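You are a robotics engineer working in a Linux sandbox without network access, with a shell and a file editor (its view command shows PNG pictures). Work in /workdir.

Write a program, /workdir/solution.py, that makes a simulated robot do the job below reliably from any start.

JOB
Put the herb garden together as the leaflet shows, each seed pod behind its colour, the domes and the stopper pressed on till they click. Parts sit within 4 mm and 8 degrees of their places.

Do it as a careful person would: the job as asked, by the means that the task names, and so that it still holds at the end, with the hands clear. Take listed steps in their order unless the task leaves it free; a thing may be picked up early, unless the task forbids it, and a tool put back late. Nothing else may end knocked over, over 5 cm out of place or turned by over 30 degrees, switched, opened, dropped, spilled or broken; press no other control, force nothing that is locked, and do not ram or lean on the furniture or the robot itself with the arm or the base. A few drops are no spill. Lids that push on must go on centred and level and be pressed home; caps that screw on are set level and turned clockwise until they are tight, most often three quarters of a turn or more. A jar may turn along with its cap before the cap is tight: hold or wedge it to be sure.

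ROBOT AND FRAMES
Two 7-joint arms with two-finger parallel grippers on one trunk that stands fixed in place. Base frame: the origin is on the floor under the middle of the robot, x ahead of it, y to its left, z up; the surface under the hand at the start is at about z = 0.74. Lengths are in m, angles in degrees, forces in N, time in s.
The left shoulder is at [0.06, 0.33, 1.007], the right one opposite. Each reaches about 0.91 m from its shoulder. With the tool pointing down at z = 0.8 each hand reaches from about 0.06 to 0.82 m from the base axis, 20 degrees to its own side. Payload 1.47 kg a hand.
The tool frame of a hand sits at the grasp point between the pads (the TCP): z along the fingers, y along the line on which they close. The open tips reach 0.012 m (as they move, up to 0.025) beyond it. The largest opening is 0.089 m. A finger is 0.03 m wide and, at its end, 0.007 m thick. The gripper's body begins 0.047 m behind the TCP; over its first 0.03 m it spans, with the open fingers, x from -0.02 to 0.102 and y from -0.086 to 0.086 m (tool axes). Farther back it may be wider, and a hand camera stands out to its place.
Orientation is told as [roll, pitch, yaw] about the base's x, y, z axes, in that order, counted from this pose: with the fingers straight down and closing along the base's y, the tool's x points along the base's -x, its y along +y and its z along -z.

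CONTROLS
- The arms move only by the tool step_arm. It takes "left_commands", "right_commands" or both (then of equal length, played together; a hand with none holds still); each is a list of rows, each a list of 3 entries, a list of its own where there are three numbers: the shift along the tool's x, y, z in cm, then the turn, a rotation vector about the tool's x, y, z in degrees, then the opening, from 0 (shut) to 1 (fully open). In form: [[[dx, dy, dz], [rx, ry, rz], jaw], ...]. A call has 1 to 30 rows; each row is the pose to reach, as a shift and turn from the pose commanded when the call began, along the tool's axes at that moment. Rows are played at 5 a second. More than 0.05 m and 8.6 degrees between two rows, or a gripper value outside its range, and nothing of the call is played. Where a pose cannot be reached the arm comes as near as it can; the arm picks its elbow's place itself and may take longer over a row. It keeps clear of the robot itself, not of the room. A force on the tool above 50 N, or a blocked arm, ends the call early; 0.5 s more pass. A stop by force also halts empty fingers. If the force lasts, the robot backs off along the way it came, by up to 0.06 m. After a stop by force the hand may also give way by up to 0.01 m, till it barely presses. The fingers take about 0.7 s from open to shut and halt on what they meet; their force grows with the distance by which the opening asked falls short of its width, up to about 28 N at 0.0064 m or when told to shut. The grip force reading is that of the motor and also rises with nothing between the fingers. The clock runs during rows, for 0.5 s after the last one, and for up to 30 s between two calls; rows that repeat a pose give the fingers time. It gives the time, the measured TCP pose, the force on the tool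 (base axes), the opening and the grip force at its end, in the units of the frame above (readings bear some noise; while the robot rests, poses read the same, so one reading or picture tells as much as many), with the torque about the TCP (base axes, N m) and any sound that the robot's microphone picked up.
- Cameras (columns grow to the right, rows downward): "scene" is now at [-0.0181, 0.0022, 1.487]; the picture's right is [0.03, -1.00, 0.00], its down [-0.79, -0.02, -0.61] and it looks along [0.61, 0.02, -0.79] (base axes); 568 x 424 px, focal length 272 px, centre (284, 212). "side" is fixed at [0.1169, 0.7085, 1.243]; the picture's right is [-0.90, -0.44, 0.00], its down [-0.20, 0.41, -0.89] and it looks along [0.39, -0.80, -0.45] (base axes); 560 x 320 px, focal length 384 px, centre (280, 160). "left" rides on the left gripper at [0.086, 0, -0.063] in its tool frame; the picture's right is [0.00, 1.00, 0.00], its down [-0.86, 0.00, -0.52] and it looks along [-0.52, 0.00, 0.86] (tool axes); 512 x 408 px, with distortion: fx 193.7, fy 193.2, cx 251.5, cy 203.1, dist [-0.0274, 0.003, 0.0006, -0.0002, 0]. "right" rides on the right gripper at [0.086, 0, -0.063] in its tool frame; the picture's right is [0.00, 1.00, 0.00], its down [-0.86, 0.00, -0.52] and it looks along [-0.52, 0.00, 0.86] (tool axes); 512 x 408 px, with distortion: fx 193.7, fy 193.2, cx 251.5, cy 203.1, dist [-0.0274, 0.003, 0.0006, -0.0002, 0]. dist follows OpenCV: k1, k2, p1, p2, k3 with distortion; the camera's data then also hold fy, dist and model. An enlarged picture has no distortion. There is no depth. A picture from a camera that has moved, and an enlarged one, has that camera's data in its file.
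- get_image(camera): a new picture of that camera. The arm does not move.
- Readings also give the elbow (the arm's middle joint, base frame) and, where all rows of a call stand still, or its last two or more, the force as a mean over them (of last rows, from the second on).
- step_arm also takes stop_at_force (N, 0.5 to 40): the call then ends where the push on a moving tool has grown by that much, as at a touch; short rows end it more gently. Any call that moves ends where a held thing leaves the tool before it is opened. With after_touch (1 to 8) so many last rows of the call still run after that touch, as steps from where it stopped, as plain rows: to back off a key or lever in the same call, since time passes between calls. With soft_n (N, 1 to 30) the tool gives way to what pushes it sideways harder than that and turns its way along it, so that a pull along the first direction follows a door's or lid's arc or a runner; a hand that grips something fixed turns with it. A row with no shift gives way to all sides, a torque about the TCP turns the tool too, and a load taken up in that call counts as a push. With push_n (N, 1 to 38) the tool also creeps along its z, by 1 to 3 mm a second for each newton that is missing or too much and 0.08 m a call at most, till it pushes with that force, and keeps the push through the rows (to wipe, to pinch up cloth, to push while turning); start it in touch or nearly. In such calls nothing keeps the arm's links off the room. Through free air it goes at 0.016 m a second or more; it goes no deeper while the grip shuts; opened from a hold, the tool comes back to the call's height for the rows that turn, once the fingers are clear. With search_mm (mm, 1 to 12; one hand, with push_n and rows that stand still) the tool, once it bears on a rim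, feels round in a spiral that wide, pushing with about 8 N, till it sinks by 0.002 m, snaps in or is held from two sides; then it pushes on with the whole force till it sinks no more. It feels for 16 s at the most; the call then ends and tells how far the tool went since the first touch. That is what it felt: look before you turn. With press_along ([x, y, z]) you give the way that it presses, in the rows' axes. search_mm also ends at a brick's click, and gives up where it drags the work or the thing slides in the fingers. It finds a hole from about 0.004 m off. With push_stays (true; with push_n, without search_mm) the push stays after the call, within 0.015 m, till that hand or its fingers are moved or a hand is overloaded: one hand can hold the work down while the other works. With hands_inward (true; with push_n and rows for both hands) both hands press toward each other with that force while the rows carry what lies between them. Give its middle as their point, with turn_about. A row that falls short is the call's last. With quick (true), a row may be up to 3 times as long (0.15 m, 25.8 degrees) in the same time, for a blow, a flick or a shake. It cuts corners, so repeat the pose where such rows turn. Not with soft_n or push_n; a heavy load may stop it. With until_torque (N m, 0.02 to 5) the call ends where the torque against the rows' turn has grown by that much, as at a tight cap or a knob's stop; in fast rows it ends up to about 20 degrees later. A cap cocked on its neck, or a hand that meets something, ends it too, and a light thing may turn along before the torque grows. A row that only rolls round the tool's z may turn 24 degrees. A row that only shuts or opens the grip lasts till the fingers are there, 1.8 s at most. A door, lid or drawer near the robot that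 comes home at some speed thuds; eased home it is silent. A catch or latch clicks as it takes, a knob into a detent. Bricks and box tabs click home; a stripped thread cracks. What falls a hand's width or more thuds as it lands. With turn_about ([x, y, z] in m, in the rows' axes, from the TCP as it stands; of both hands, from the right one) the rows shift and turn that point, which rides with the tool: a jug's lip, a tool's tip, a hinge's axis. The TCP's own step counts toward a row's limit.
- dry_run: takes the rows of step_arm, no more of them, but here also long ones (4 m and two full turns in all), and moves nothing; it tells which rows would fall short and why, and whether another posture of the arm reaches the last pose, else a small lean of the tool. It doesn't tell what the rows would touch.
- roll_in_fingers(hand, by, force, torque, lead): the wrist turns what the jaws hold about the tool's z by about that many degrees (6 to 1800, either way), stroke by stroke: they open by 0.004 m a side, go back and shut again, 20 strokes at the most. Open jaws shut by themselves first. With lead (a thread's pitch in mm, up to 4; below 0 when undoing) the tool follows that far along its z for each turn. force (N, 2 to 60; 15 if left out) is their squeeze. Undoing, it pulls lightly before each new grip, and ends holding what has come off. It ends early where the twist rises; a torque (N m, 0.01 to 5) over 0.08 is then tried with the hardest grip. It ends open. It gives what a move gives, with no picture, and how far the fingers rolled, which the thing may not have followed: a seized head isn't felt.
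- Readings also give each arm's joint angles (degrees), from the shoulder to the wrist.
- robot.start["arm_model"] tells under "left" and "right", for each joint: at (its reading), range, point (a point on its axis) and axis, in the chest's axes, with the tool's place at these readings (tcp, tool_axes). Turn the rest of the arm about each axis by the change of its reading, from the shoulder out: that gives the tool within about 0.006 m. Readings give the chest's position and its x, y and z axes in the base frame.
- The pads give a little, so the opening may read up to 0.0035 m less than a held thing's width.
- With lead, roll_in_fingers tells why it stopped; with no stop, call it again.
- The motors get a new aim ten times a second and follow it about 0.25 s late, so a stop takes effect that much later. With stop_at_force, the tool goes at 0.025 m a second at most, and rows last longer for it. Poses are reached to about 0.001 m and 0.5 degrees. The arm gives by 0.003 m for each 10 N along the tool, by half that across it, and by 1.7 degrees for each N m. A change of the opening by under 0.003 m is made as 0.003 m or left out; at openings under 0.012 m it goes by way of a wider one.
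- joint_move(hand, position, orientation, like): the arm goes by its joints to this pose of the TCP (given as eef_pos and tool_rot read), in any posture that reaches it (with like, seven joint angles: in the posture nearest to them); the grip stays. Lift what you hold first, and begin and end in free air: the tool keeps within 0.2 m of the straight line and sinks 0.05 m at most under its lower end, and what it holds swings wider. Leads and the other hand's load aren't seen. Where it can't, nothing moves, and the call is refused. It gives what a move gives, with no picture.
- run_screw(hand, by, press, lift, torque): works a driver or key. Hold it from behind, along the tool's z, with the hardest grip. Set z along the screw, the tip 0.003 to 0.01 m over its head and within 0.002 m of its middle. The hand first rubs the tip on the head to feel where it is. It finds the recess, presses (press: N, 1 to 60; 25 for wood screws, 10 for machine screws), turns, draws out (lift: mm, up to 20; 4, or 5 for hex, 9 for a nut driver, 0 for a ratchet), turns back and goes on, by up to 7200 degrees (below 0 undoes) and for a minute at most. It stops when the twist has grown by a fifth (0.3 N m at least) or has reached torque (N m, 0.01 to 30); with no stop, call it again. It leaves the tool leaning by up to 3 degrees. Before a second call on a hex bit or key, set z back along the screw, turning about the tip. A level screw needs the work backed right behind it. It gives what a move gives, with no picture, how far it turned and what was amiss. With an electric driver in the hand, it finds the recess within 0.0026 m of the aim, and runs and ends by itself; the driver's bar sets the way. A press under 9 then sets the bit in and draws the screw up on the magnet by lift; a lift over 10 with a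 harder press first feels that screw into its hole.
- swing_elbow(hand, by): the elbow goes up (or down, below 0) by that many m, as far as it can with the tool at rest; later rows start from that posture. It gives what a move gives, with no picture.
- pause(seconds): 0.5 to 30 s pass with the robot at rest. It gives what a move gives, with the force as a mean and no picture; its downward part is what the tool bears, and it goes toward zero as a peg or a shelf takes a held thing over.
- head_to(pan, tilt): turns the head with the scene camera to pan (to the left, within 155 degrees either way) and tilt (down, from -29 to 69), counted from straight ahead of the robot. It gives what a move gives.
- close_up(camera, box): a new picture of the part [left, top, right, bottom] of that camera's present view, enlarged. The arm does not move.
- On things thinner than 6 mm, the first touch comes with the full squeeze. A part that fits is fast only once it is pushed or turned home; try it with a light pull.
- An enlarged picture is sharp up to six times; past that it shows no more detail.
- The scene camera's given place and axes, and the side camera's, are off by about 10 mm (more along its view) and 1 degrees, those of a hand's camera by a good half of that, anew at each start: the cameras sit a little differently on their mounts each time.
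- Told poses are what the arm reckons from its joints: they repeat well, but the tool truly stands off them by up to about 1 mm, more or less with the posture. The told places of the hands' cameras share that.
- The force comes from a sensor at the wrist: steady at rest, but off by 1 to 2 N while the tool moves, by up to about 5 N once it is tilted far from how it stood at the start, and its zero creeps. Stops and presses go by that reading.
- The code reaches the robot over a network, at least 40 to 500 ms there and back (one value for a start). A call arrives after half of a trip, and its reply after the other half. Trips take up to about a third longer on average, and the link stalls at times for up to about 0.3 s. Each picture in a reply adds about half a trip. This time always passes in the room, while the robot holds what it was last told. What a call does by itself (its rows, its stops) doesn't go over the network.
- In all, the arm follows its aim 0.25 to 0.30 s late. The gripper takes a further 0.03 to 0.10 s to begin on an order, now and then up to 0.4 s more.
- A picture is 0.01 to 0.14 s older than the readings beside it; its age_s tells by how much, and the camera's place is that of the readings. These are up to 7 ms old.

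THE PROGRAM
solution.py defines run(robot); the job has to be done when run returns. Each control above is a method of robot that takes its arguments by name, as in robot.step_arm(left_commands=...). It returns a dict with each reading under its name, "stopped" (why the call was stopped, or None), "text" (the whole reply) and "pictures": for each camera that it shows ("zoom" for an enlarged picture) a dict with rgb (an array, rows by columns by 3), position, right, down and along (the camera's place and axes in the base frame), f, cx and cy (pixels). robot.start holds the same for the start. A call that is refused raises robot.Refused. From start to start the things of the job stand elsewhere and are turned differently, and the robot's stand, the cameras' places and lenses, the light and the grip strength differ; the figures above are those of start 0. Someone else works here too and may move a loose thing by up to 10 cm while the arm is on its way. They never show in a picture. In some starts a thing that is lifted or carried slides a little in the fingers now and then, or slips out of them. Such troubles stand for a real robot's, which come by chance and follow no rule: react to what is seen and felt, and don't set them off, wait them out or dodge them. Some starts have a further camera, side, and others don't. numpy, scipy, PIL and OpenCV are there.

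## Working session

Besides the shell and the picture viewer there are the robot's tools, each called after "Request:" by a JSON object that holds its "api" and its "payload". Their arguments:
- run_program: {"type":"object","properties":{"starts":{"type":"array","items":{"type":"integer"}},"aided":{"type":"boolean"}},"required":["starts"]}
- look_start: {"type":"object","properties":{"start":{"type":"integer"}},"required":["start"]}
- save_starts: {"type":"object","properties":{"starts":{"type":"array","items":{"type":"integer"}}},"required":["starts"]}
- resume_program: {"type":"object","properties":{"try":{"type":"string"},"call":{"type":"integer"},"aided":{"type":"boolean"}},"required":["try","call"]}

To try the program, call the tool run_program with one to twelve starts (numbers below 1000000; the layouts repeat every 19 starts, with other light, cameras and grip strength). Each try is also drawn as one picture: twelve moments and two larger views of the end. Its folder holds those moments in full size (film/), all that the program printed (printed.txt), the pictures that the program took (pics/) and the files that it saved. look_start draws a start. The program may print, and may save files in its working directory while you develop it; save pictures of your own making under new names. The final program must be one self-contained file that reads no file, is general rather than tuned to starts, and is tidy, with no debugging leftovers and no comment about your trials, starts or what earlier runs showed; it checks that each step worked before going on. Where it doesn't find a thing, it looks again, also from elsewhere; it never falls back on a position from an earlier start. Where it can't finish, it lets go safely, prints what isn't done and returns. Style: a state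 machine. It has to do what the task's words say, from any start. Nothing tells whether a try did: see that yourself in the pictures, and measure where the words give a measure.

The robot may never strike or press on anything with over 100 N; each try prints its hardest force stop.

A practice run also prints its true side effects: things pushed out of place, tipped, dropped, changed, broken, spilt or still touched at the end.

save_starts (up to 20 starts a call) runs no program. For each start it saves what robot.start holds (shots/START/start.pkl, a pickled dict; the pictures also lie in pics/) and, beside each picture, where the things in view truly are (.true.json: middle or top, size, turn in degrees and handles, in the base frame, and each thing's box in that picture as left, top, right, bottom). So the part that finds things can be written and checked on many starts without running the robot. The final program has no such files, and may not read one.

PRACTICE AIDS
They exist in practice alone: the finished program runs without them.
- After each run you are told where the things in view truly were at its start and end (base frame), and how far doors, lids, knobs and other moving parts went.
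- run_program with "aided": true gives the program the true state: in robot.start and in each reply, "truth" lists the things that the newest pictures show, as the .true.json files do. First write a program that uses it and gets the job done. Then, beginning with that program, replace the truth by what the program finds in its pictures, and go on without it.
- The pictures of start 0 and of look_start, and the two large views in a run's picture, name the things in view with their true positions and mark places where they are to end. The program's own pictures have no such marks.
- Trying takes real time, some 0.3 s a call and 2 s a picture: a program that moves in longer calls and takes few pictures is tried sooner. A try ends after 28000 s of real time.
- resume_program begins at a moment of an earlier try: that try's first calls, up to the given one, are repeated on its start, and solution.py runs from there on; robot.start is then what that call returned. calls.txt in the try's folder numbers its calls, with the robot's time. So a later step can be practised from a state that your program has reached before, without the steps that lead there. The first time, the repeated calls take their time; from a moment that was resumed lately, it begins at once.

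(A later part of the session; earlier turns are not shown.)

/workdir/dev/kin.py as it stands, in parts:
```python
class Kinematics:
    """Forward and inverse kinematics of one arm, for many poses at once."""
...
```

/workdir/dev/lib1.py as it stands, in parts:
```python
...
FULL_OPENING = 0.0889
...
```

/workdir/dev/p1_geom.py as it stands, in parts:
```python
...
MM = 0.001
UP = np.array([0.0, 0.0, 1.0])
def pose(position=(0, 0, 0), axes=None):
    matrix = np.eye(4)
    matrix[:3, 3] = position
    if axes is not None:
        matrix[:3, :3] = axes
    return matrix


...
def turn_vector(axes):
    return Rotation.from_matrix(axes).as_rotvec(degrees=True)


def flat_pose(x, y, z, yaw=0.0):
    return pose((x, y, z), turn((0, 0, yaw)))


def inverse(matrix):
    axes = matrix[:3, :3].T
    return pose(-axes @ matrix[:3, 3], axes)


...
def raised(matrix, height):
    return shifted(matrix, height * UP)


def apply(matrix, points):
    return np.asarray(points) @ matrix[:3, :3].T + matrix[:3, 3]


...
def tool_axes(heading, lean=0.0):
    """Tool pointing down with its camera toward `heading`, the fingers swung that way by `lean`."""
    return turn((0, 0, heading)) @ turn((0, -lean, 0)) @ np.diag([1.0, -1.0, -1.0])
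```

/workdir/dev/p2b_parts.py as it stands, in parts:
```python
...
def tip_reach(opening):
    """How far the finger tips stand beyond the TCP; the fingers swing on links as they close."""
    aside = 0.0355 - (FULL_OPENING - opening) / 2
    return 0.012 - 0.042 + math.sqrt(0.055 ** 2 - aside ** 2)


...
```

```bash
cd /workdir; cat dev/p2_shape.py dev/p2b_parts.py
```

```text
# ----------------------------------------------------------------------------------------------
# Shapes and views
# ----------------------------------------------------------------------------------------------


class Solid:
    """A profile of (offset, height) points swept round a rectangle; all sizes in millimetres.

    With no rectangle the solid is a turned body.  `marks` tells which of the profile's corners
    show as an edge wherever they are in sight; the others show only as part of the outline.
    """

    def __init__(self, profile, half=(0, 0), at=(0, 0), marks=None, closed=False):
        offset, height = np.array(profile, float).T
        steps = 10 if half == (0, 0) else 4 if offset.max() > 3 else 1
        ring, outward = [], []
        for quarter, sign in enumerate([(1, 1), (-1, 1), (-1, -1), (1, -1)]):
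            for angle in (quarter + np.arange(steps + (half != (0, 0))) / steps) * math.pi / 2:
                ring.append(np.multiply(sign, half) + at)
                outward.append((math.cos(angle), math.sin(angle)))
        plan = np.array(ring) + offset[:, None, None] * np.array(outward)
        self.grid = MM * np.dstack([plan, np.repeat(height[:, None], len(ring), 1)])
        self.marks = range(len(profile)) if marks is None else marks
        self.closed = closed


class Shape:
    """The faces and edges of a set of solids, and of lines printed on or cut into them."""

    def __init__(self, solids, lines=(), clear=False):
        self.clear = clear
        triangles, edges = [], []
        for solid in solids:
            grid = solid.grid
            if solid.closed:
                rings = np.concatenate([grid, grid[:1]])
            else:
                ends = grid[[0, -1]].mean(1, keepdims=True).repeat(grid.shape[1], 1)
                rings = np.concatenate([ends[:1], grid, ends[1:]])
            a, d = rings[:-1], rings[1:]
            b, c = np.roll(a, -1, 1), np.roll(d, -1, 1)
            normal = unit(np.cross(c - a, d - b))
            triangles += [np.stack(corners, 2).reshape(-1, 3, 3) for corners in ((a, b, c), (a, c, d))]
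            for index, ring in enumerate(grid):
                below = index - 1 if solid.closed else index
                marked = np.full((len(ring), 1), index in solid.marks)
                edges.append(np.hstack([ring, np.roll(ring, -1, 0), normal[below], normal[below + 1], marked]))
            sides = slice(None) if solid.closed else slice(1, -1)
            upright = [a[sides], d[sides], normal[sides], np.roll(normal[sides], 1, 1)]
            edges.append(np.dstack(upright + [np.zeros(a[sides].shape[:2])]).reshape(-1, 13))
        for line in lines:
            up = np.tile(UP, (len(line), 1))
            edges.append(np.hstack([line, np.roll(line, -1, 0), up, up, np.ones((len(line), 1))]))
        self.triangles = np.concatenate(triangles)
        first, second = (self.triangles[:, k] - self.triangles[:, 0] for k in (1, 2))
        self.triangles = self.triangles[length(np.cross(first, second)) > 1e-10]
        self.edges = np.concatenate(edges)
        self.corners = np.unique(self.triangles.reshape(-1, 3).round(5), axis=0)
        self.middle = (self.corners.min(0) + self.corners.max(0)) / 2
        self.radius = length(self.corners - self.middle).max()

    def outline(self, eye, spacing):
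        """Points and tangents along the edges that face an eye, in the shape's own frame."""
        start, end, one, other = (self.edges[:, k:k + 3] for k in (0, 3, 6, 9))
        facing = [((eye - start) * normal).sum(1) > 0 for normal in (one, other)]
        marked = (self.edges[:, 12] > 0) & (facing[0] | facing[1] | self.clear)
        shown = marked | (facing[0] != facing[1])
        start, span = start[shown], (end - start)[shown]
        total = np.concatenate([[0], np.cumsum(length(span))])
        at = np.arange(spacing / 2, total[-1], spacing)
        index = np.searchsorted(total, at) - 1
        tangents = unit(span[index])
        return start[index] + tangents * (at - total[index])[:, None], tangents


def hidden(points, triangles, slack=0.7 * MM):
    """Which points lie behind any of the triangles, all given in a camera's frame."""
    a, b, c = triangles[:, 0], triangles[:, 1], triangles[:, 2]
    normal = np.cross(b - a, c - a)
    front = (normal * a).sum(1) < 0
    a, b, c, normal = a[front], b[front], c[front], normal[front]
    inside = np.ones((len(points), len(a)), bool)
    for first, second in ((a, b), (b, c), (c, a)):
        inside &= points @ np.cross(first, second).T < 0
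    share = (normal * a).sum(1) / np.minimum(points @ normal.T, -1e-18)
    return (inside & ((1 - share) * length(points)[:, None] > slack)).any(1)


def circle(x, y, z, radius):
    angles = np.linspace(0, 2 * math.pi, 40, endpoint=False)
    return MM * np.stack([x + radius * np.cos(angles), y + radius * np.sin(angles), z + 0 * angles], 1)


def rectangle(x, y, z, half_x, half_y):
    return MM * np.array([(x + a * half_x, y + b * half_y, z) for a, b in ((1, 1), (-1, 1), (-1, -1), (1, -1))])


def block(x, y, z, size_x, size_y, size_z, bevel=0.6, marks=(1,)):
    """A box standing at height z, with slightly rounded upright edges."""
    return Solid([(bevel, z), (bevel, z + size_z)], (size_x / 2 - bevel, size_y / 2 - bevel), (x, y), marks)


# ----------------------------------------------------------------------------------------------
# The kit and the gripper (millimetres).  A part's origin is the middle of its foot as it stands
# in the finished garden, with x along the tank and y toward the tank's socket.
# ----------------------------------------------------------------------------------------------

FULL_OPENING = 0.0889


def tip_reach(opening):
    """How far the finger tips stand beyond the TCP; the fingers swing on links as they close."""
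    aside = 0.0355 - (FULL_OPENING - opening) / 2
    return 0.012 - 0.042 + math.sqrt(0.055 ** 2 - aside ** 2)


def finger_boxes(opening):
    """The two fingers as boxes (x, y, z, sizes) in the tool's frame."""
    tip, half = tip_reach(opening) / MM, opening / MM / 2
    pieces = [(0, 37, 0, 7, 30), (20, 40, 0, 12, 22), (36, 52, 0, 22, 28), (48, 90, 3, 41, 34)]
    return [(0, side * (half + (inner + outer) / 2), tip - top, wide, outer - inner, top - low)
            for side in (1, -1) for low, top, inner, outer, wide in pieces]


@functools.lru_cache(maxsize=64)
def finger_shape(opening):
    """The fingers as they hide things from the hand's camera, a little oversize."""
    return Shape([block(x, y, z - 1, a + 2, b + 1.5, c + 2) for x, y, z, a, b, c in finger_boxes(opening)])


def rounded_block(x, y, size_x, size_y, size_z, bevel=1.5, corner=1.5, z=0):
    profile = [(corner - bevel, 0), (corner, bevel), (corner, size_z - bevel),
               (corner - 0.3 * bevel, size_z - 0.3 * bevel), (corner - bevel, size_z)]
    return Solid([(r, z + h) for r, h in profile], (size_x / 2 - corner, size_y / 2 - corner), (x, y), ())


RING, SOCKET, FILLER = (-37.5, 22.5), (0, 73), (112, 31)
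HOLES = {"basil": (-75, -10), "chive": (0, -10), "thyme": (75, -10)}
DECK_TOP = 14

TANK = Shape(
    [Solid([(11, 0), (12, 1), (12, 68.8), (11.6, 69.6), (10.8, 70), (9.9, 69.6), (9.5, 68.8), (9.5, 3)],
           (123, 47), marks=()),
     Solid([(20, 3), (20, 15), (17.6, 15), (17.6, 3)], at=RING, marks=(1, 2), closed=True),
     rounded_block(*SOCKET, 36.5, 28, 70, 2, 2)],
    [rectangle(*SOCKET, 70, 12.3, 8.3)])
DECK = Shape(
    [Solid([(8.5, 0), (8.5, 10)], (123, 47), marks=()),
     Solid([(11.7, 10), (11.7, DECK_TOP)], (123, 47.2), marks=()),
     rounded_block(0, 35, 70, 12, 19.5, z=DECK_TOP - 1.5)],
    [circle(*hole, DECK_TOP, 17.55) for hole in HOLES.values()] + [circle(*FILLER, DECK_TOP, 9.3)]
    + [rectangle(x, -46, DECK_TOP, 27.1, 8.8) for x, _ in HOLES.values()])
FILTER = Shape([Solid([(15, 0), (16, 2), (16, 50.5), (14.5, 52)], marks=(2, 3))])
BASKET = Shape([Solid([(14.2, 0), (17.2, 33), (22.5, 33), (22.5, 36), (19.2, 36), (19.2, 44), (16.2, 44),
                       (16.2, 33), (12, 2)], marks=(3, 4, 5, 6))])
POD = Shape([Solid([(11.2, 0), (14, 22), (14, 55.5), (13.5, 56)], marks=(1, 3))], [circle(0, 0, 56, 5)])
DOME = Shape([Solid([(19.7, 0), (21.8, 0), (21.7, 29.5), (15, 32), (7.5, 33.5), (0.5, 34)], marks=(0, 1, 2))],
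             clear=True)
STOPPER = Shape([Solid([(8.5, 0), (9, 8), (12.5, 8), (12.5, 20.1), (11, 21.6)], marks=(2, 3, 4))])
POST = Shape([block(0, 0, 0, 24, 16, 190, 0.8, (0, 1))])
LAMP = Shape([rounded_block(0, 0, 36, 27.4, 34), rounded_block(0, -32, 28, 42, 13),
              rounded_block(0, -77.5, 200, 53.5, 13.8, 2, 5.4)])
```

```bash
cd /workdir; cat dev/p3_vision.py dev/dbg.py dev/arm0.py; cat ov.txt | head -80
```

```text
# ----------------------------------------------------------------------------------------------
# Fitting shapes to pictures
# ----------------------------------------------------------------------------------------------


class View:
    """An enlarged picture of a hand's camera, with the hand as it stood."""

    DIRECTIONS = 8

    def __init__(self, picture, hand):
        axes = np.array([picture["right"], picture["down"], picture["along"]]).T
        self.told = pose(picture["position"], Rotation.from_matrix(axes).as_matrix())
        self.focal, self.centre = picture["f"], np.array([picture["cx"], picture["cy"]])
        self.hand, self.tool, self.opening = hand, hand.pose, hand.opening
        self.image = cv2.GaussianBlur(picture["rgb"].astype(np.float32), (0, 0), 1.0)
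        self.size = np.array(self.image.shape[1::-1])
        self.slopes = [cv2.Sobel(self.image, -1, a, 1 - a, scale=1 / 8) for a in (1, 0)]
        self.noise = max(0.3, float(np.percentile(length(self.slopes[0]), 35)))
        self.edge_maps = {}

    @property
    def camera(self):
        return self.told @ self.hand.mount

    def pixels(self, points):
        """Where points given in the camera's frame show in the picture."""
        return self.centre + self.focal * points[..., :2] / np.maximum(points[..., 2:], 0.01)

    def project(self, points):
        return self.pixels(apply(inverse(self.camera), points))

    def contains(self, pixels, margin=4):
        return ((pixels >= margin) & (pixels < self.size - 1 - margin)).all(-1)

    def cast(self, pixels, height):
        """Where the rays through pixels meet the level plane at a height."""
        rays = np.insert((np.asarray(pixels) - self.centre) / self.focal, 2, 1.0, axis=-1) @ self.camera[:3, :3].T
        return self.camera[:3, 3] + rays * ((height - self.camera[2, 3]) / np.minimum(rays[..., 2:], -0.05))

    def scale(self, point):
        """Pixels to the metre at a point."""
        return self.focal / max(0.05, apply(inverse(self.camera), point)[2])

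    def edge_map(self, radius):
        """For each direction, how clear an edge across it lies within so many pixels."""
        if radius not in self.edge_maps:
            if radius == 0:
                angles = np.arange(self.DIRECTIONS) * math.pi / self.DIRECTIONS
                across = np.array([length(math.cos(a) * self.slopes[0] + math.sin(a) * self.slopes[1])
                                   for a in angles])
                clean = np.maximum(across - np.roll(across, self.DIRECTIONS // 2, 0) - self.noise, 0)
                nearby = np.array([cv2.dilate(layer, np.ones((3, 3))) for layer in across])
                maps = clean / (clean + 3 * self.noise) * (across / (nearby + 1e-6)) ** 4
            else:
                disc = cv2.getStructuringElement(cv2.MORPH_ELLIPSE, (2 * radius + 1,) * 2)
                wide = [cv2.dilate(layer, disc) for layer in self.edge_map(0)]
                maps = np.array([cv2.GaussianBlur(layer, (0, 0), 0.6 * radius) for layer in wide])
            self.edge_maps[radius] = maps.astype(np.float32)
        return self.edge_maps[radius]

    def edge_points(self, shape, placed, others=(), count=300):
        """A placed shape's edge points that are in sight, with their pixels and the edges' normals."""
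        to_camera = inverse(self.camera)
        local = to_camera @ placed
        eye = inverse(local)[:3, 3]
        points, tangents = shape.outline(eye, 5 / self.scale(apply(placed, shape.middle)))
        seen = apply(local, points)
        index = np.flatnonzero(self.contains(self.pixels(seen)) & (seen[:, 2] > 0.03))
        index = index[np.unique(np.linspace(0, len(index) - 1, min(len(index), 2 * count)).astype(int))]
        for other, place in [(shape, placed), (finger_shape(self.opening), self.tool), *others]:
            if not other.clear and len(index):
                index = index[~hidden(seen[index], apply(to_camera @ place, other.triangles))]
        index = index[::max(1, round(len(index) / count))]
        pixels = self.pixels(seen[index])
        along = unit(self.pixels(apply(local, points[index] + 1e-4 * tangents[index])) - pixels)
        return points[index], pixels, along[:, ::-1] * (-1, 1)

    def nearest_edges(self, pixels, normals, reach):
        """The picture's edges within reach along the normals: their pixels and how clear they are."""
        steps = np.arange(-reach - 1.5, reach + 1.6, 0.5)
        profile = 0
        for aside in (-2, 0, 2):
            spots = (pixels + aside * normals[:, ::-1] * (-1, 1))[:, None] + steps[:, None] * normals[:, None]
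            profile += cv2.remap(self.image, spots.astype(np.float32), None, cv2.INTER_LINEAR,
                                 borderMode=cv2.BORDER_REPLICATE) / 3
        slope = length(profile[:, 4:] - profile[:, :-4]) / 2
        before, here, after = slope[:, :-2], slope[:, 1:-1], slope[:, 2:]
        strength = np.maximum(here - self.noise, 0)
        strength = strength / (strength + 2 * self.noise) * ((here >= before) & (here > after))
        offset = steps[3:-3] + 0.25 * (before - after) / np.minimum(before - 2 * here + after, -1e-6)
        best = np.arange(len(pixels)), (strength * np.exp(-(steps[3:-3] / reach) ** 2)).argmax(1)
        return pixels + np.clip(offset[best], -reach, reach)[:, None] * normals, strength[best]


def nudge(frame, changes):
    """Motions of the base frame for changes (mm and degrees, last axis) counted in `frame`."""
    motion = np.tile(np.eye(4), changes.shape[:-1] + (1, 1))
    motion[..., :3, :3], motion[..., :3, 3] = turn(changes[..., 3:]), MM * changes[..., :3]
    return frame @ motion @ inverse(frame)


class Fit:
    """A shape fitted to views, starting from a guess.

    `spread` holds the guess's likely errors along and about the axes of `frame` (mm, degrees;
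    0 where it is known).  `others` are placed shapes that may stand in the way.
    """

    def __init__(self, views, shape, guess, spread, frame=None, others=()):
        self.views, self.shape, self.guess, self.others = views, shape, guess, others
        self.spread = np.array(spread, float)
        self.frame = guess if frame is None else frame
        self.change = np.zeros(6)
        self.quality, self.count, self.matches = 0.0, 0, []
        self.search()
        for reach in (0.7 * MM, 0.45 * MM, 0.45 * MM):
            self.refine(reach)

    @property
    def pose(self):
        return nudge(self.frame, self.change) @ self.guess

    def pixels(self, view, points, changes):
        local = inverse(view.camera) @ nudge(self.frame, changes) @ self.guess
        return view.pixels(points @ np.swapaxes(local[..., :3, :3], -1, -2) + local[..., None, :3, 3])

    def search(self):
        """Tries many poses on the edge maps, then ever closer round the best ones."""
        random = np.random.default_rng(0)
        lever = np.array([1.0] * 3 + [math.radians(self.shape.radius / MM) * 0.7] * 3)
        widest = (self.spread * lever).max()
        grain = max(0.4, widest / 5)
        changes = random.normal(size=(int(np.clip(1500 * widest, 1500, 6000)), 6)) * self.spread
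        changes[0] = 0
        while True:
            score, total = np.zeros(len(changes)), 0
            for view in self.views:
                points, _, normals = view.edge_points(self.shape, self.pose, self.others, 120)
                radius = grain * MM * view.scale(apply(self.pose, self.shape.middle))
                maps = view.edge_map(2 ** int(np.clip(round(math.log2(radius) - 0.5), 0, 4)))
                direction = np.arctan2(normals[:, 1], normals[:, 0]) * view.DIRECTIONS / math.pi
                spots = np.clip(self.pixels(view, points, changes).round(), 0, view.size - 1).astype(int)
                score += maps[direction.round().astype(int) % view.DIRECTIONS, spots[..., 1], spots[..., 0]].sum(1)
                total += len(points)
            score = score / max(total, 1) - 0.004 * ((changes / (self.spread + 1e-9)) ** 2).sum(1)
            best = changes[np.argsort(-score)[:40]]
            self.change = best[0]
            if grain < 0.2:
                return
            steps = random.normal(size=(40, 40, 6)) * np.minimum(0.8 * grain / lever, 0.5 * self.spread)
            steps[0] = 0
            changes = (best + steps).reshape(-1, 6)
            grain *= 0.55

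    def refine(self, reach):
        """Pairs the shape's edges with the nearest in the pictures and solves for the pose."""
        self.matches = []
        for view in self.views:
            points, pixels, normals = view.edge_points(self.shape, self.pose, self.others)
            if len(points):
                span = max(1.5, reach * view.scale(apply(self.pose, self.shape.middle)))
                self.matches.append((view, points, normals, span, *view.nearest_edges(pixels, normals, span)))
        if not self.matches:
            return
        clearness = np.concatenate([match[-1] for match in self.matches])
        for _ in range(4):
            trials = self.change + 0.01 * np.vstack([np.zeros(6), np.diag(self.spread)])
            gaps = np.hstack([((self.pixels(view, points, trials) - found) * normals).sum(-1) / span
                              for view, points, normals, span, found, _ in self.matches])
            slopes = (gaps[1:] - gaps[0]) / 0.01
            weighted = slopes * clearness / (1 + (gaps[0] / 0.35) ** 2) * 1.5
            prior = self.change / (self.spread + 1e-9)
            self.change = self.change - self.spread * np.linalg.solve(
                weighted @ slopes.T + np.eye(6), weighted @ gaps[0] + prior)
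        self.count = len(clearness)
        self.quality = float((clearness * np.exp(-(gaps[0] / 0.7) ** 2)).mean())




# ---- dev helpers
def overlay(view, things, sc=1, colour=(255,0,0), others=(), gamma=1.0):
    im=np.clip(view.image,0,255); im=(255*(im/255)**gamma).astype('u1')
    im=cv2.resize(im,None,fx=sc,fy=sc,interpolation=cv2.INTER_CUBIC)
    for shape,T in things:
        P,uv,n=view.edge_points(shape,T,others)
        for u,v in uv: cv2.circle(im,(int(((u+.5)*sc-.5)*16),int(((v+.5)*sc-.5)*16)),12,colour,-1,cv2.LINE_AA,4)
    return im
def sheet(ims,cols,name):
    h=max(i.shape[0] for i in ims); w=max(i.shape[1] for i in ims)
    M=np.zeros(((len(ims)+cols-1)//cols*h,cols*w,3),np.uint8)
    for k,i in enumerate(ims): M[k//cols*h:k//cols*h+i.shape[0],k%cols*w:k%cols*w+i.shape[1]]=i
    cv2.imwrite(name,M[...,::-1])
class FakeHand:
    def __init__(s,pose_,opening,mount): s.pose,s.opening,s.mount=pose_,opening,mount

import pickle, time
CAM=pose((0.0862,0,-0.0638),np.array([[0,-0.85593,-0.51709],[1,0,0],[0,-0.51709,0.85593]]))
class Arm0:
    def __init__(s,robot,side):
        s.robot=robot; s.side=side; s.take(robot.start); s.jaw=1.0
        d=robot.start; s.K=Kinematics(d['arm_model'][side],pose(d['chest position'],np.array(d['chest axes']).T))
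    def take(s,r):
        s.r=r; s.T=pose(r[s.side+'_eef_pos'],Rotation.from_euler('xyz',r[s.side+'_tool_rot'],degrees=True).as_matrix()@np.diag([-1,1,-1.])); s.q=np.array(r[s.side+'_joint angles'])
        s.F=np.array(r[s.side+'_force']); s.w=r[s.side+'_grip_width']; s.g=r[s.side+'_grip_force']
    def go(s,T=None,jaw=None,v=0.04,w=8.0,hold=0,**kw):
        T=s.T if T is None else T
        if jaw is not None: s.jaw=jaw
        for it in range(4):
            D=inverse(s.T)@T; d=D[:3,3]; rv=turn_vector(D[:3,:3])
            n=int(max(1,np.ceil(np.linalg.norm(d)/v),np.ceil(np.linalg.norm(rv)/w)))
            rows=[[list(map(float,d*100*k/n)),list(map(float,rv*k/n)),s.jaw] for k in range(1,min(n,30)+1)]
            rows+=[rows[-1]]*min(hold,30-len(rows))
            r=s.robot.step_arm(**{s.side+'_commands':rows},**kw); s.take(r)
            if n<=30 or r['stopped']: break
        return r
    def jump(s,T):
        q,room=s.K.inverse([T])
        rot=Rotation.from_matrix(T[:3,:3]@np.diag([-1,1,-1.])).as_euler('xyz',degrees=True)
        r=s.robot.joint_move(hand=s.side,position=T[:3,3].tolist(),orientation=rot.tolist(),like=q[0].tolist()); s.take(r); s.plan=(q[0].round(),room.round(2))
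        return r
    def view_pose(s,target,dist,heading,lean,off=0):
        R=tool_axes(heading,lean); C=R@CAM[:3,:3]
        al=C@np.array([0,-math.sin(math.radians(off)),math.cos(math.radians(off))])
        return pose(np.array(target)-dist*al-R@CAM[:3,3],R)
    def snap(s,target,half,name,store):
        v=apply(inverse(s.T@CAM),target); u=251.5+193.7*v[0]/v[2]; w=203.1+193.2*v[1]/v[2]
        h=max(34,193.7*half/v[2])
        b=[int(max(0,u-h*1.25)),int(max(0,w-h)),int(min(512,u+h*1.25)),int(min(408,w+h))]
        r=s.robot.close_up(camera=s.side,box=b)
        pic=r['pictures']['zoom']; store[name]=dict(pic,T=s.T,box=b,side=s.side,w=s.w,truth=r.get('truth'),keys=list(r))
def TR(robot,name): return [t for t in robot.start['truth'] if t['name']==name]
0 ['scene', 'right', 'left', 'side'] (424, 568, 3) [0.3857, 0.068, 1.0635] [0.4814, -0.3258, 1.0003] [0.1, 0.2, 0.2] [0.3, 0.1, -0.1] [0.0, 0.0001, 1.0072] [1.5, 52.4]
    basil seed pod [0.388, -0.4, 0.772] [0.028, 0.028, 0.056] -91.0 0 [0.744, 0.8]
    brown parts tray [0.51, -0.372, 0.747] [0.28, 0.33, 0.014] -91.0 0 [0.74, 0.754]
    chive seed pod [0.389, -0.275, 0.772] [0.028, 0.028, 0.056] -91.0 0 [0.744, 0.8]
    filler stopper [0.457, -0.429, 0.755] [0.025, 0.025, 0.022] -91.0 0 [0.744, 0.765]
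    filter cartridge [0.623, 0.33, 0.77] [0.032, 0.032, 0.052] -87.0 0 [0.744, 0.796]
    grow deck [0.519, 0.191, 0.76] [0.27, 0.118, 0.032] 3.0 0 [0.744, 0.776]
    grow lamp [0.54, -0.393, 0.761] [0.2, 0.118, 0.034] 179.0 0 [0.744, 0.778]
    herb garden tank [0.582, -0.07, 0.775] [0.27, 0.147, 0.07] -90.0 0 [0.74, 0.81]
    lamp post [0.509, -0.484, 0.752] [0.024, 0.016, 0.19] -91.0 90 [0.744, 0.76]
    net basket [0.396, 0.317, 0.766] [0.045, 0.045, 0.044] -87.0 0 [0.744, 0.788]
    net basket [0.472, 0.321, 0.766] [0.045, 0.045, 0.044] -87.0 0 [0.744, 0.788]
    net basket [0.548, 0.326, 0.766] [0.045, 0.045, 0.044] -87.0 0 [0.744, 0.788]
    sprouting dome [0.466, -0.273, 0.761] [0.044, 0.044, 0.034] -91.0 0 [0.744, 0.778]
    sprouting dome [0.556, -0.274, 0.761] [0.044, 0.044, 0.034] -91.0 0 [0.744, 0.778]
    sprouting dome [0.633, -0.275, 0.761] [0.044, 0.044, 0.034] -91.0 0 [0.744, 0.778]
    thyme seed pod [0.388, -0.337, 0.772] [0.028, 0.028, 0.056] -91.0 0 [0.744, 0.8]
1 ['scene', 'right', 'left', 'side'] (424, 568, 3) [0.4032, 0.2275, 1.1003] [0.447, -0.1201, 1.05] [0.0, -0.1, 0.0] [0.0, 0.0, -0.1] [0.0, -0.0002, 1.007] [10.6, 53.3]
    basil seed pod [0.411, -0.224, 0.772] [0.028, 0.028, 0.056] -85.0 0 [0.744, 0.8]
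    brown parts tray [0.53, -0.183, 0.747] [0.28, 0.33, 0.014] -85.0 0 [0.74, 0.754]
    chive seed pod [0.4, -0.099, 0.772] [0.028, 0.028, 0.056] -85.0 0 [0.744, 0.8]
    filler stopper [0.483, -0.245, 0.755] [0.025, 0.025, 0.022] -85.0 0 [0.744, 0.765]
    filter cartridge [0.649, 0.527, 0.77] [0.032, 0.032, 0.052] -88.0 0 [0.744, 0.796]
    grow deck [0.541, 0.39, 0.76] [0.27, 0.118, 0.032] 2.0 0 [0.744, 0.776]
    grow lamp [0.562, -0.201, 0.761] [0.2, 0.118, 0.034] -175.0 0 [0.744, 0.778]
    herb garden tank [0.504, 0.152, 0.775] [0.27, 0.147, 0.07] 22.0 0 [0.74, 0.81]
    lamp post [0.54, -0.294, 0.752] [0.024, 0.016, 0.19] -85.0 90 [0.744, 0.76]
    net basket [0.422, 0.519, 0.766] [0.045, 0.045, 0.044] -88.0 0 [0.744, 0.788]
    net basket [0.498, 0.522, 0.766] [0.045, 0.045, 0.044] -88.0 0 [0.744, 0.788]
    net basket [0.574, 0.524, 0.766] [0.045, 0.045, 0.044] -88.0 0 [0.744, 0.788]
    sprouting dome [0.476, -0.089, 0.761] [0.044, 0.044, 0.034] -85.0 0 [0.744, 0.778]
    sprouting dome [0.566, -0.081, 0.761] [0.044, 0.044, 0.034] -85.0 0 [0.744, 0.778]
    sprouting dome [0.643, -0.074, 0.761] [0.044, 0.044, 0.034] -85.0 0 [0.744, 0.778]
    thyme seed pod [0.406, -0.161, 0.772] [0.028, 0.028, 0.056] -85.0 0 [0.744, 0.8]
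2 ['scene', 'right', 'left', 'side'] (424, 568, 3) [0.3651, 0.1415, 1.1024] [0.4256, -0.1826, 1.0075] [0.0, 0.0, -0.1] [0.0, 0.0, -0.1] [-0.0001, -0.0001, 1.0067] [8.2, 44.5]
    basil seed pod [0.409, -0.255, 0.772] [0.028, 0.028, 0.056] -90.0 0 [0.744, 0.8]
    brown parts tray [0.531, -0.225, 0.747] [0.28, 0.33, 0.014] -90.0 0 [0.74, 0.754]
    chive seed pod [0.41, -0.13, 0.772] [0.028, 0.028, 0.056] -90.0 0 [0.744, 0.8]
    filler stopper [0.479, -0.283, 0.755] [0.025, 0.025, 0.022] -90.0 0 [0.744, 0.765]
    filter cartridge [0.633, 0.459, 0.77] [0.032, 0.032, 0.052] -94.0 0 [0.744, 0.796]
    grow deck [0.512, 0.334, 0.76] [0.27, 0.118, 0.032] -4.0 0 [0.744, 0.776]
    grow lamp [0.561, -0.246, 0.761] [0.2, 0.118, 0.034] 180.0 0 [0.744, 0.778]
    herb garden tank [0.529, 0.104, 0.775] [0.27, 0.147, 0.07] 166.0 0 [0.74, 0.81]
    lamp post [0.531, -0.337, 0.752] [0.024, 0.016, 0.19] -90.0 90 [0.744, 0.76]
    net basket [0.406, 0.475, 0.766] [0.045, 0.045, 0.044] -94.0 0 [0.744, 0.788]
    net basket [0.482, 0.469, 0.766] [0.045, 0.045, 0.044] -94.0 0 [0.744, 0.788]
    net basket [0.558, 0.464, 0.766] [0.045, 0.045, 0.044] -94.0 0 [0.744, 0.788]
    sprouting dome [0.499, -0.138, 0.761] [0.044, 0.044, 0.034] -22.0 0 [0.744, 0.778]
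    sprouting dome [0.577, -0.127, 0.761] [0.044, 0.044, 0.034] -90.0 0 [0.744, 0.778]
    sprouting dome [0.654, -0.127, 0.761] [0.044, 0.044, 0.034] -90.0 0 [0.744, 0.778]
    thyme seed pod [0.41, -0.192, 0.772] [0.028, 0.028, 0.056] -90.0 0 [0.744, 0.8]
3 ['scene', 'right', 'left', 'side'] (424, 568, 3) [0.3962, 0.239, 1.1031] [0.4325, -0.1644, 1.0365] [0.0, 0.0, -0.1] [0.0, 0.0, 0.0] [0.0001, 0.0001, 1.007] [8.0, 53.7]
    basil seed pod [0.418, -0.25, 0.772] [0.028, 0.028, 0.056] -82.0 0 [0.744, 0.8]
    brown parts tray [0.535, -0.203, 0.747] [0.28, 0.33, 0.014] -82.0 0 [0.74, 0.754]
    chive seed pod [0.4, -0.126, 0.772] [0.028, 0.028, 0.056] -82.0 0 [0.744, 0.8]
    filler stopper [0.491, -0.268, 0.755] [0.025, 0.025, 0.022] -82.0 0 [0.744, 0.765]
    filter cartridge [0.653, 0.459, 0.77] [0.032, 0.032, 0.052] -92.0 0 [0.744, 0.796]
    grow deck [0.536, 0.331, 0.76] [0.27, 0.118, 0.032] -2.0 0 [0.744, 0.776]
    grow lamp [0.567, -0.219, 0.761] [0.2, 0.118, 0.034] -172.0 0 [0.744, 0.778]
    herb garden tank [0.513, 0.099, 0.775] [0.27, 0.147, 0.07] 178.0 0 [0.74, 0.81]
    lamp post [0.551, -0.313, 0.752] [0.024, 0.016, 0.19] -82.0 90 [0.744, 0.76]
    net basket [0.426, 0.468, 0.766] [0.045, 0.045, 0.044] -92.0 0 [0.744, 0.788]
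    net basket [0.502, 0.465, 0.766] [0.045, 0.045, 0.044] -92.0 0 [0.744, 0.788]
    net basket [0.578, 0.462, 0.766] [0.045, 0.045, 0.044] -92.0 0 [0.744, 0.788]
    sprouting dome [0.461, -0.107, 0.761] [0.044, 0.044, 0.034] -167.0 0 [0.744, 0.778]
    sprouting dome [0.565, -0.099, 0.761] [0.044, 0.044, 0.034] -82.0 0 [0.744, 0.778]
    sprouting dome [0.641, -0.088, 0.761] [0.044, 0.044, 0.034] -82.0 0 [0.744, 0.778]
    thyme seed pod [0.409, -0.188, 0.772] [0.028, 0.028, 0.056] -82.0 0 [0.744, 0.8]
4 ['scene', 'right', 'left', 'side'] (424, 568, 3) [0.3762, 0.1117, 1.0807] [0.4109, -0.2142, 1.0352] [-0.1, -0.1, 0.0] [-0.1, 0.0, -0.2] [0.0002, -0.0, 1.0072] [0.2, 53.3]
    basil seed pod [0.434, -0.293, 0.772] [0.028, 0.028, 0.056] -90.0 0 [0.744, 0.8]
    brown parts tray [0.556, -0.262, 0.747] [0.28, 0.33, 0.014] -90.0 0 [0.74, 0.754]
    chive seed pod [0.433, -0.168, 0.772] [0.028, 0.028, 0.056] -90.0 0 [0.744, 0.8]
    filler stopper [0.504, -0.32, 0.755] [0.025, 0.025, 0.022] -90.0 0 [0.744, 0.765]
    filter cartridge [0.667, 0.444, 0.77] [0.032, 0.032, 0.052] -89.0 0 [0.744, 0.796]
    grow deck [0.558, 0.308, 0.76] [0.27, 0.118, 0.032] 1.0 0 [0.744, 0.776]
    grow lamp [0.586, -0.282, 0.761] [0.2, 0.118, 0.034] -180.0 0 [0.744, 0.778]
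    herb garden tank [0.55, 0.078, 0.775] [0.27, 0.147, 0.07] -3.0 0 [0.74, 0.81]
    lamp post [0.556, -0.374, 0.752] [0.024, 0.016, 0.19] -90.0 90 [0.744, 0.76]
    net basket [0.44, 0.439, 0.766] [0.045, 0.045, 0.044] -89.0 0 [0.744, 0.788]
    net basket [0.516, 0.441, 0.766] [0.045, 0.045, 0.044] -89.0 0 [0.744, 0.788]
```

View /workdir/start0/pics/000_scene.png

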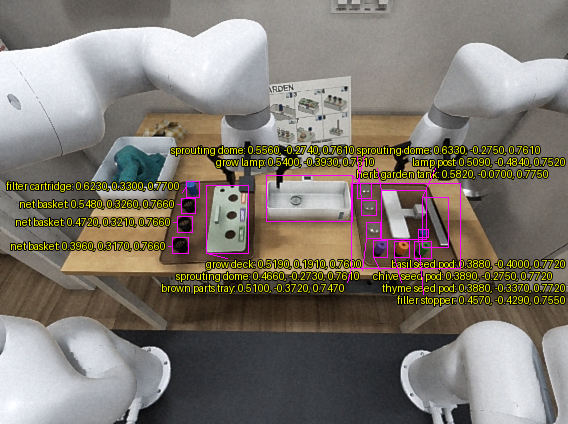

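```bash
cd /workdir; cat dev/mont.py; cat dev/t1.py; cat solution.py | tail -60; ls shots/1 shots/1/pics runs/006_start0 | head -60
```

```text
import sys,cv2,numpy as np
# usage: mont.py out cols scale files...
out,cols,sc=sys.argv[1],int(sys.argv[2]),float(sys.argv[3])
ims=[]
for f in sys.argv[4:]:
    im=cv2.imread(f); im=cv2.resize(im,None,fx=sc,fy=sc,interpolation=cv2.INTER_AREA if sc<1 else cv2.INTER_CUBIC)
    cv2.putText(im,f.split('/')[-1][:-4],(3,14),0,0.5,(0,0,255),1); ims.append(im)
h=max(i.shape[0] for i in ims); w=max(i.shape[1] for i in ims)
rows=(len(ims)+cols-1)//cols
M=np.zeros((rows*h,cols*w,3),np.uint8)
for k,i in enumerate(ims): M[k//cols*h:k//cols*h+i.shape[0],k%cols*w:k%cols*w+i.shape[1]]=i
cv2.imwrite(out,M)
from lib1 import *
import pickle,time
np.set_printoptions(precision=2,suppress=True,linewidth=170)
S=pickle.load(open('/workdir/runs/006_start0/S.pkl','rb'))
S.update({k+'b':v for k,v in pickle.load(open('/workdir/runs/005_start0/S.pkl','rb')).items()})
mm=lambda m:pose(np.array(m[:3])*MM,turn(m[3:6]))
M={'right':mm([-3.1,4.55,3.7,-0.57,-0.06,0.71]),'left':mm([5.6,-2,-5.5,-.53,.2,-.24])}
V=lambda k:View(S[k],FakeHand(S[k]['T'],S[k]['w'],M[S[k]['side']]))
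ims=[]
for k in ('fingz1b','fingz0.45b','fingz0.2b'):
    v=V(k); im=(255*(v.image/255)**0.5).astype('u1'); 
    for b in finger_boxes(v.opening):
        sh=Shape([block(*b,marks=(0,1))]); P,_=sh.outline(apply(inverse(v.tool),v.camera[:3,3]),0.001)
        for u,w in v.project(apply(v.tool,P)): cv2.circle(im,(int(u),int(w)),0,(255,0,0),-1)
    ims.append(im)
sheet(ims,3,'/workdir/pics/m.png')
rng=np.random.default_rng(1)
for pre,sh,T,rd in [('pod_r',POD,flat_pose(.3878,-.338,.744),1),('dome_r',DOME,flat_pose(.5555,-.275,.744),1),('stop_r',STOPPER,flat_pose(.4567,-.43,.744),1),('bask_r',BASKET,flat_pose(.3965,.316,.744),1),('ring_r',TANK,flat_pose(.568,-.0705,.74,-90.2),0),('tank_r',TANK,flat_pose(.568,-.0705,.74,-90.2),0),('lamp_r',LAMP,flat_pose(.5383,-.4392,.744,179.1),0)]:
    for k in [k for k in S if k.startswith(pre)][:5]:
        v=V(k); t=time.time(); out=[]
        for i in range(3):
            G=T@flat_pose(*(rng.normal(size=2)*0.004),0,0 if rd else rng.normal()*2)
            f=Fit([v],sh,G,[5,5,0.7,0,0,0 if rd else 3]); D=inverse(T)@f.pose
            out.append(f"{D[:3,3]*1000} {turn_vector(D[:3,:3])[2]:.2f} q{f.quality:.2f}")
        print(k,*out,f.count,round((time.time()-t)/3,2),round(v.noise,2))
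        for it in range(4):
            D=inverse(s.T)@T; d=D[:3,3]; rv=turn_vector(D[:3,:3])
            n=int(max(1,np.ceil(np.linalg.norm(d)/v),np.ceil(np.linalg.norm(rv)/w)))
            rows=[[list(map(float,d*100*k/n)),list(map(float,rv*k/n)),s.jaw] for k in range(1,min(n,30)+1)]
            rows+=[rows[-1]]*min(hold,30-len(rows))
            r=s.robot.step_arm(**{s.side+'_commands':rows},**kw); s.take(r)
            if n<=30 or r['stopped']: break
        return r
    def jump(s,T):
        q,room=s.K.inverse([T])
        rot=Rotation.from_matrix(T[:3,:3]@np.diag([-1,1,-1.])).as_euler('xyz',degrees=True)
        r=s.robot.joint_move(hand=s.side,position=T[:3,3].tolist(),orientation=rot.tolist(),like=q[0].tolist()); s.take(r); s.plan=(q[0].round(),room.round(2))
        return r
    def view_pose(s,target,dist,heading,lean,off=0):
        R=tool_axes(heading,lean); C=R@CAM[:3,:3]
        al=C@np.array([0,-math.sin(math.radians(off)),math.cos(math.radians(off))])
        return pose(np.array(target)-dist*al-R@CAM[:3,3],R)
    def snap(s,target,half,name,store):
        v=apply(inverse(s.T@CAM),target); u=251.5+193.7*v[0]/v[2]; w=203.1+193.2*v[1]/v[2]
        h=max(34,193.7*half/v[2])
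        b=[int(max(0,u-h*1.25)),int(max(0,w-h)),int(min(512,u+h*1.25)),int(min(408,w+h))]
        r=s.robot.close_up(camera=s.side,box=b)
        pic=r['pictures']['zoom']; store[name]=dict(pic,T=s.T,box=b,side=s.side,w=s.w,truth=r.get('truth'),keys=list(r))
def TR(robot,name): return [t for t in robot.start['truth'] if t['name']==name]
def run(robot):
    np.set_printoptions(precision=4,suppress=True,linewidth=200)
    L=Arm0(robot,'left'); Rr=Arm0(robot,'right'); S={}
    c=lambda n,i=0:np.array(TR(robot,n)[i]['centre'])
    def rep(a,T,r,t0):
        D=inverse(T)@a.T; print(a.side,r['time_s'],r['stopped'],(D[:3,3]*1000).round(1),turn_vector(D[:3,:3]).round(2),a.q,a.K.inverse([T])[0].round(),round(time.time()-t0,1))
    for a,y in ((Rr,-0.45),(L,0.55)):
        T=pose((0.42,y,1.05),tool_axes(0)); t0=time.time(); r=a.jump(T); rep(a,T,r,t0)
    def tour(a,p,views,snaps,tag):
        b=bearing(p-a.K.shoulder)
        for i,(h,lean,d,off) in enumerate(views):
            T=a.view_pose(p,d,b+h,lean,off); t0=time.time()
            if a.K.inverse([T])[1][0]<0: print('skip',tag,i); continue
            try: r=a.jump(T)
            except robot.Refused as e: print('refused',tag,i,e); continue
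            rep(a,T,r,t0)
            for n,q,half in snaps: a.snap(q,half,f'{n}_{a.side[0]}{i}',S)
    dk=c('grow deck'); tk=c('herb garden tank')
    V=[(0,31,0.26,0),(-100,0,0.28,10),(-45,0,0.28,25),(0,20,0.3,-5),(100,0,0.28,10),(60,20,0.27,0),(-60,25,0.27,0),(140,-10,0.3,0)]
    tour(Rr,dk,V,[('deck',dk,0.14),('deckB',dk+[0,0.02,0],0.05)],'deck')
    V2=[(0,31,0.2,0),(-100,0,0.22,20),(100,0,0.22,20),(130,-15,0.24,0),(0,10,0.2,0)]
    bk=c('net basket',0)
    tour(Rr,bk,V2,[('bask',bk,0.03)],'bask')
    V=[(0,31,0.24,0),(-100,0,0.26,25),(100,0,0.26,25),(0,0,0.26,20)]
    tour(Rr,tk,V,[('tank',tk,0.14),('sock',tk+[0.06,0,0.02],0.04),('ring',tk+[0.0,0.04,-0.03],0.04)],'tank')
    V3=[(0,31,0.2,0),(0,0,0.2,0),(-100,0,0.2,15),(100,0,0.2,0)]
    for n,nm,h in [('thyme seed pod','pod',0.04),('sprouting dome','dome',0.04),('filler stopper','stop',0.03),('grow lamp','lamp',0.11),('lamp post','post',0.11)]:
        p=c(n,1 if nm=='dome' else 0)
        tour(Rr,p,V3,[(nm,p,h)]+([('sleeve',p+[0,-0.04,0],0.04)] if nm=='lamp' else []),nm)
    Rr.jump(pose((0.42,-0.45,1.05),tool_axes(0)))
    fl=c('filter cartridge'); bk=c('net basket',1)
    tour(L,bk,V3,[('bask',bk,0.03)],'bask')
    tour(L,fl,V3,[('filt',fl,0.03)],'filt')
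    L.jump(pose((0.66,0.4,1.08),tool_axes(0,20))); r=robot.get_image(camera='left'); print(r['truth'])
    r=robot.close_up(camera='left',box=[0,0,300,240]); print(r['truth'])
    pickle.dump(S,open('S.pkl','wb'))
runs/006_start0:
S.pkl
calls.txt
film
film.png
pics
printed.txt
solution.py

shots/1:
pics
start.pkl

shots/1/pics:
000_left.json
000_left.png
000_left.true.json
000_right.json
000_right.png
000_right.true.json
000_scene.json
000_scene.png
000_scene.true.json
000_side.json
000_side.png
000_side.true.json
```

```bash
cd /workdir/dev; cat > x1.py <<'EOF'

import pickle, time
CAM=pose((0.0862,0,-0.0638),np.array([[0,-0.85593,-0.51709],[1,0,0],[0,-0.51709,0.85593]]))
class Arm:
    def __init__(s,robot,side):
        s.robot=robot; s.side=side; s.take(robot.start); s.jaw=1.0 if s.w>0.085 else (0 if s.g>15 else s.w/FULL_OPENING)
        d=robot.start; d=d if 'arm_model' in d else pickle.load(open('/workdir/shots/0/start.pkl','rb'))
        s.K=Kinematics(d['arm_model'][side],pose(d['chest position'],np.array(d['chest axes']).T))
    def take(s,r):
        s.r=r; s.T=pose(r[s.side+'_eef_pos'],Rotation.from_euler('xyz',r[s.side+'_tool_rot'],degrees=True).as_matrix()@np.diag([-1,1,-1.])); s.q=np.array(r[s.side+'_joint angles'])
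        s.F=np.array(r[s.side+'_force']); s.M=np.array(r[s.side+'_moment']); s.w=r[s.side+'_grip_width']; s.g=r[s.side+'_grip_force']
    def go(s,T=None,jaw=None,v=0.04,w=8.0,hold=0,**kw):
        T=s.T if T is None else T
        if jaw is not None: s.jaw=jaw
        for it in range(4):
            D=inverse(s.T)@T; d=D[:3,3]; rv=turn_vector(D[:3,:3])
            n=int(max(1,np.ceil(np.linalg.norm(d)/v),np.ceil(np.linalg.norm(rv)/w)))
            rows=[[list(map(float,d*100*k/n)),list(map(float,rv*k/n)),s.jaw] for k in range(1,min(n,30)+1)]
            rows+=[rows[-1]]*min(hold,30-len(rows))
            r=s.robot.step_arm(**{s.side+'_commands':rows},**kw); s.take(r)
            if n<=30 or r['stopped']: break
        return r
    def jump(s,T):
        q,room=s.K.inverse([T])
        rot=Rotation.from_matrix(T[:3,:3]@np.diag([-1,1,-1.])).as_euler('xyz',degrees=True)
        r=s.robot.joint_move(hand=s.side,position=T[:3,3].tolist(),orientation=rot.tolist(),like=q[0].tolist()); s.take(r); s.plan=(q[0].round(),room.round(2))
        return r
    def say(s,tag,full=False):
        print(f"{tag:14s} t{s.r['time_s']:.1f} p{(s.T[:3,3]*1000).round(1)} rot{s.r[s.side+'_tool_rot']} F{s.F} M{s.M} w{s.w*1000:.1f} g{s.g} stop={s.r['stopped']}", {k:v for k,v in s.r.items() if 'sound' in k or 'hear' in k})
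        if full: print('   TEXT',s.r['text'], list(s.r))
    def snap(s,target,half,name,store):
        v=apply(inverse(s.T@CAM),target); u=251.5+193.7*v[0]/v[2]; w=203.1+193.2*v[1]/v[2]
        h=max(34,193.7*half/v[2])
        b=[int(max(0,u-h*1.25)),int(max(0,w-h)),int(min(512,u+h*1.25)),int(min(408,w+h))]
        r=s.robot.close_up(camera=s.side,box=b)
        pic=r['pictures']['zoom']; store[name]=dict(pic,T=s.T,box=b,side=s.side,w=s.w,truth=r.get('truth'),keys=list(r))
        return r
TRUTH=pickle.load(open('/workdir/dev/truth0.pkl','rb'))
def TR(name,i=0): return [t for t in TRUTH if t['name']==name][i]
def foot(name,i=0,yaw=None):
    t=TR(name,i); return flat_pose(t['centre'][0],t['centre'][1],0.744,t['yaw'] if yaw is None else yaw)
TANKP=flat_pose(.568,-.0705,.74,-90.2)
def site(xy,z): return apply(TANKP,np.array([*xy,z])*MM)
S={}
def pick(a,p,heading,width,lean=0,extra=0.02,tag=''):
    """p: point of finger tips"""
    R=tool_axes(heading,lean); T=pose(p-R[:,2]*tip_reach(width),R)
    a.go(jaw=min(1,(width+extra)/FULL_OPENING)); a.jump(raised(T,0.1)); a.go(raised(T,0.03),hold=1); a.snap(p,0.04,tag+'pre',S)
    a.go(T,v=0.015,hold=1); a.say(tag+' at')
    a.go(jaw=0,hold=2); a.say(tag+' shut'); a.snap(p,0.04,tag+'shut',S)
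    G=a.T.copy()
    a.go(raised(T,0.12),hold=2); a.say(tag+' up'); a.snap(p+UP*0.12,0.04,tag+'up',S)
    return G
def put(a,T,width,press=None,tag='',clear=0.1,pre=0.02,search=None):
    a.jump(raised(T,clear)); a.go(raised(T,pre),hold=2); a.go(raised(T,pre),hold=2); a.say(tag+' over'); a.snap(T[:3,3]-0.03*UP,0.05,tag+'over',S)
    a.go(raised(T,-0.008),v=0.003,stop_at_force=4); a.say(tag+' touch'); print('   dz',((a.T-T)[:3,3]*1000).round(1))
    a.snap(T[:3,3]-0.03*UP,0.05,tag+'touch',S)
    if press:
        kw=dict(search_mm=search) if search else {}
        a.go(hold=10,push_n=press,press_along=list(map(float,a.T[:3,:3].T@-UP)),**kw); a.say(tag+' press',True); print('   dz',((a.T-T)[:3,3]*1000).round(1))
        a.snap(T[:3,3]-0.03*UP,0.05,tag+'press',S)
    a.go(jaw=min(1,(width+0.015)/FULL_OPENING),hold=1); a.say(tag+' open')
    a.go(raised(a.T,0.06)); r=a.snap(T[:3,3]-0.03*UP,0.05,tag+'done',S)
    print([(t['name'],t['centre'],t['yaw'],t['tilt'],t['foot_top_z']) for t in r['truth']])
    a.go(raised(a.T,0.05))
EOF
python - <<'EOF'
import pickle,json
d=json.load(open('/workdir/shots/0/pics/000_scene.true.json'))
print(type(d), d if not isinstance(d,list) else d[0])
EOF
```

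```text
<class 'dict'> {'time_s': 0.0, 'things': [{'name': 'herb garden tank', 'centre': [0.582, -0.07, 0.775], 'size': [0.27, 0.147, 0.07], 'yaw': -90.0, 'tilt': 0, 'foot_top_z': [0.74, 0.81], 'box': [266, 175, 352, 221]}, {'name': 'filter cartridge', 'centre': [0.623, 0.33, 0.77], 'size': [0.032, 0.032, 0.052], 'yaw': -87.0, 'tilt': 0, 'foot_top_z': [0.744, 0.796], 'box': [186, 181, 199, 197]}, {'name': 'grow deck', 'centre': [0.519, 0.191, 0.76], 'size': [0.27, 0.118, 0.032], 'yaw': 3.0, 'tilt': 0, 'foot_top_z': [0.744, 0.776], 'box': [206, 185, 248, 253]}, {'name': 'net basket', 'centre': [0.396, 0.317, 0.766], 'size': [0.045, 0.045, 0.044], 'yaw': -87.0, 'tilt': 0, 'foot_top_z': [0.744, 0.788], 'box': [172, 237, 188, 253]}, {'name': 'basil seed pod', 'centre': [0.388, -0.4, 0.772], 'size': [0.028, 0.028, 0.056], 'yaw': -91.0, 'tilt': 0, 'foot_top_z': [0.744, 0.8], 'box': [414, 241, 431, 258]}, {'name': 'net basket', 'centre': [0.472, 0.321, 0.766], 'size': [0.045, 0.045, 0.044], 'yaw': -87.0, 'tilt': 0, 'foot_top_z': [0.744, 0.788], 'box': [177, 216, 192, 232]}, {'name': 'chive seed pod', 'centre': [0.389, -0.275, 0.772], 'size': [0.028, 0.028, 0.056], 'yaw': -91.0, 'tilt': 0, 'foot_top_z': [0.744, 0.8], 'box': [373, 240, 387, 257]}, {'name': 'net basket', 'centre': [0.548, 0.326, 0.766], 'size': [0.045, 0.045, 0.044], 'yaw': -87.0, 'tilt': 0, 'foot_top_z': [0.744, 0.788], 'box': [181, 198, 195, 213]}, {'name': 'thyme seed pod', 'centre': [0.388, -0.337, 0.772], 'size': [0.028, 0.028, 0.056], 'yaw': -91.0, 'tilt': 0, 'foot_top_z': [0.744, 0.8], 'box': [394, 241, 409, 257]}, {'name': 'lamp post', 'centre': [0.509, -0.484, 0.752], 'size': [0.024, 0.016, 0.19], 'yaw': -91.0, 'tilt': 90, 'foot_top_z': [0.744, 0.76], 'box': [422, 197, 448, 247]}, {'name': 'grow lamp', 'centre':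 [0.54, -0.393, 0.761], 'size': [0.2, 0.118, 0.034], 'yaw': 179.0, 'tilt': 0, 'foot_top_z': [0.744, 0.778], 'box': [381, 190, 426, 239]}, {'name': 'sprouting dome', 'centre': [0.633, -0.275, 0.761], 'size': [0.044, 0.044, 0.034], 'yaw': -91.0, 'tilt': 0, 'foot_top_z': [0.744, 0.778], 'box': [357, 183, 371, 198]}, {'name': 'sprouting dome', 'centre': [0.556, -0.274, 0.761], 'size': [0.044, 0.044, 0.034], 'yaw': -91.0, 'tilt': 0, 'foot_top_z': [0.744, 0.778], 'box': [361, 200, 376, 215]}, {'name': 'sprouting dome', 'centre': [0.466, -0.273, 0.761], 'size': [0.044, 0.044, 0.034], 'yaw': -91.0, 'tilt': 0, 'foot_top_z': [0.744, 0.778], 'box': [366, 222, 380, 238]}, {'name': 'filler stopper', 'centre': [0.457, -0.429, 0.755], 'size': [0.025, 0.025, 0.022], 'yaw': -91.0, 'tilt': 0, 'foot_top_z': [0.744, 0.765], 'box': [418, 229, 428, 237]}, {'name': 'brown parts tray', 'centre': [0.51, -0.372, 0.747], 'size': [0.28, 0.33, 0.014], 'yaw': -91.0, 'tilt': 0, 'foot_top_z': [0.74, 0.754], 'box': [351, 183, 460, 268]}]}
```

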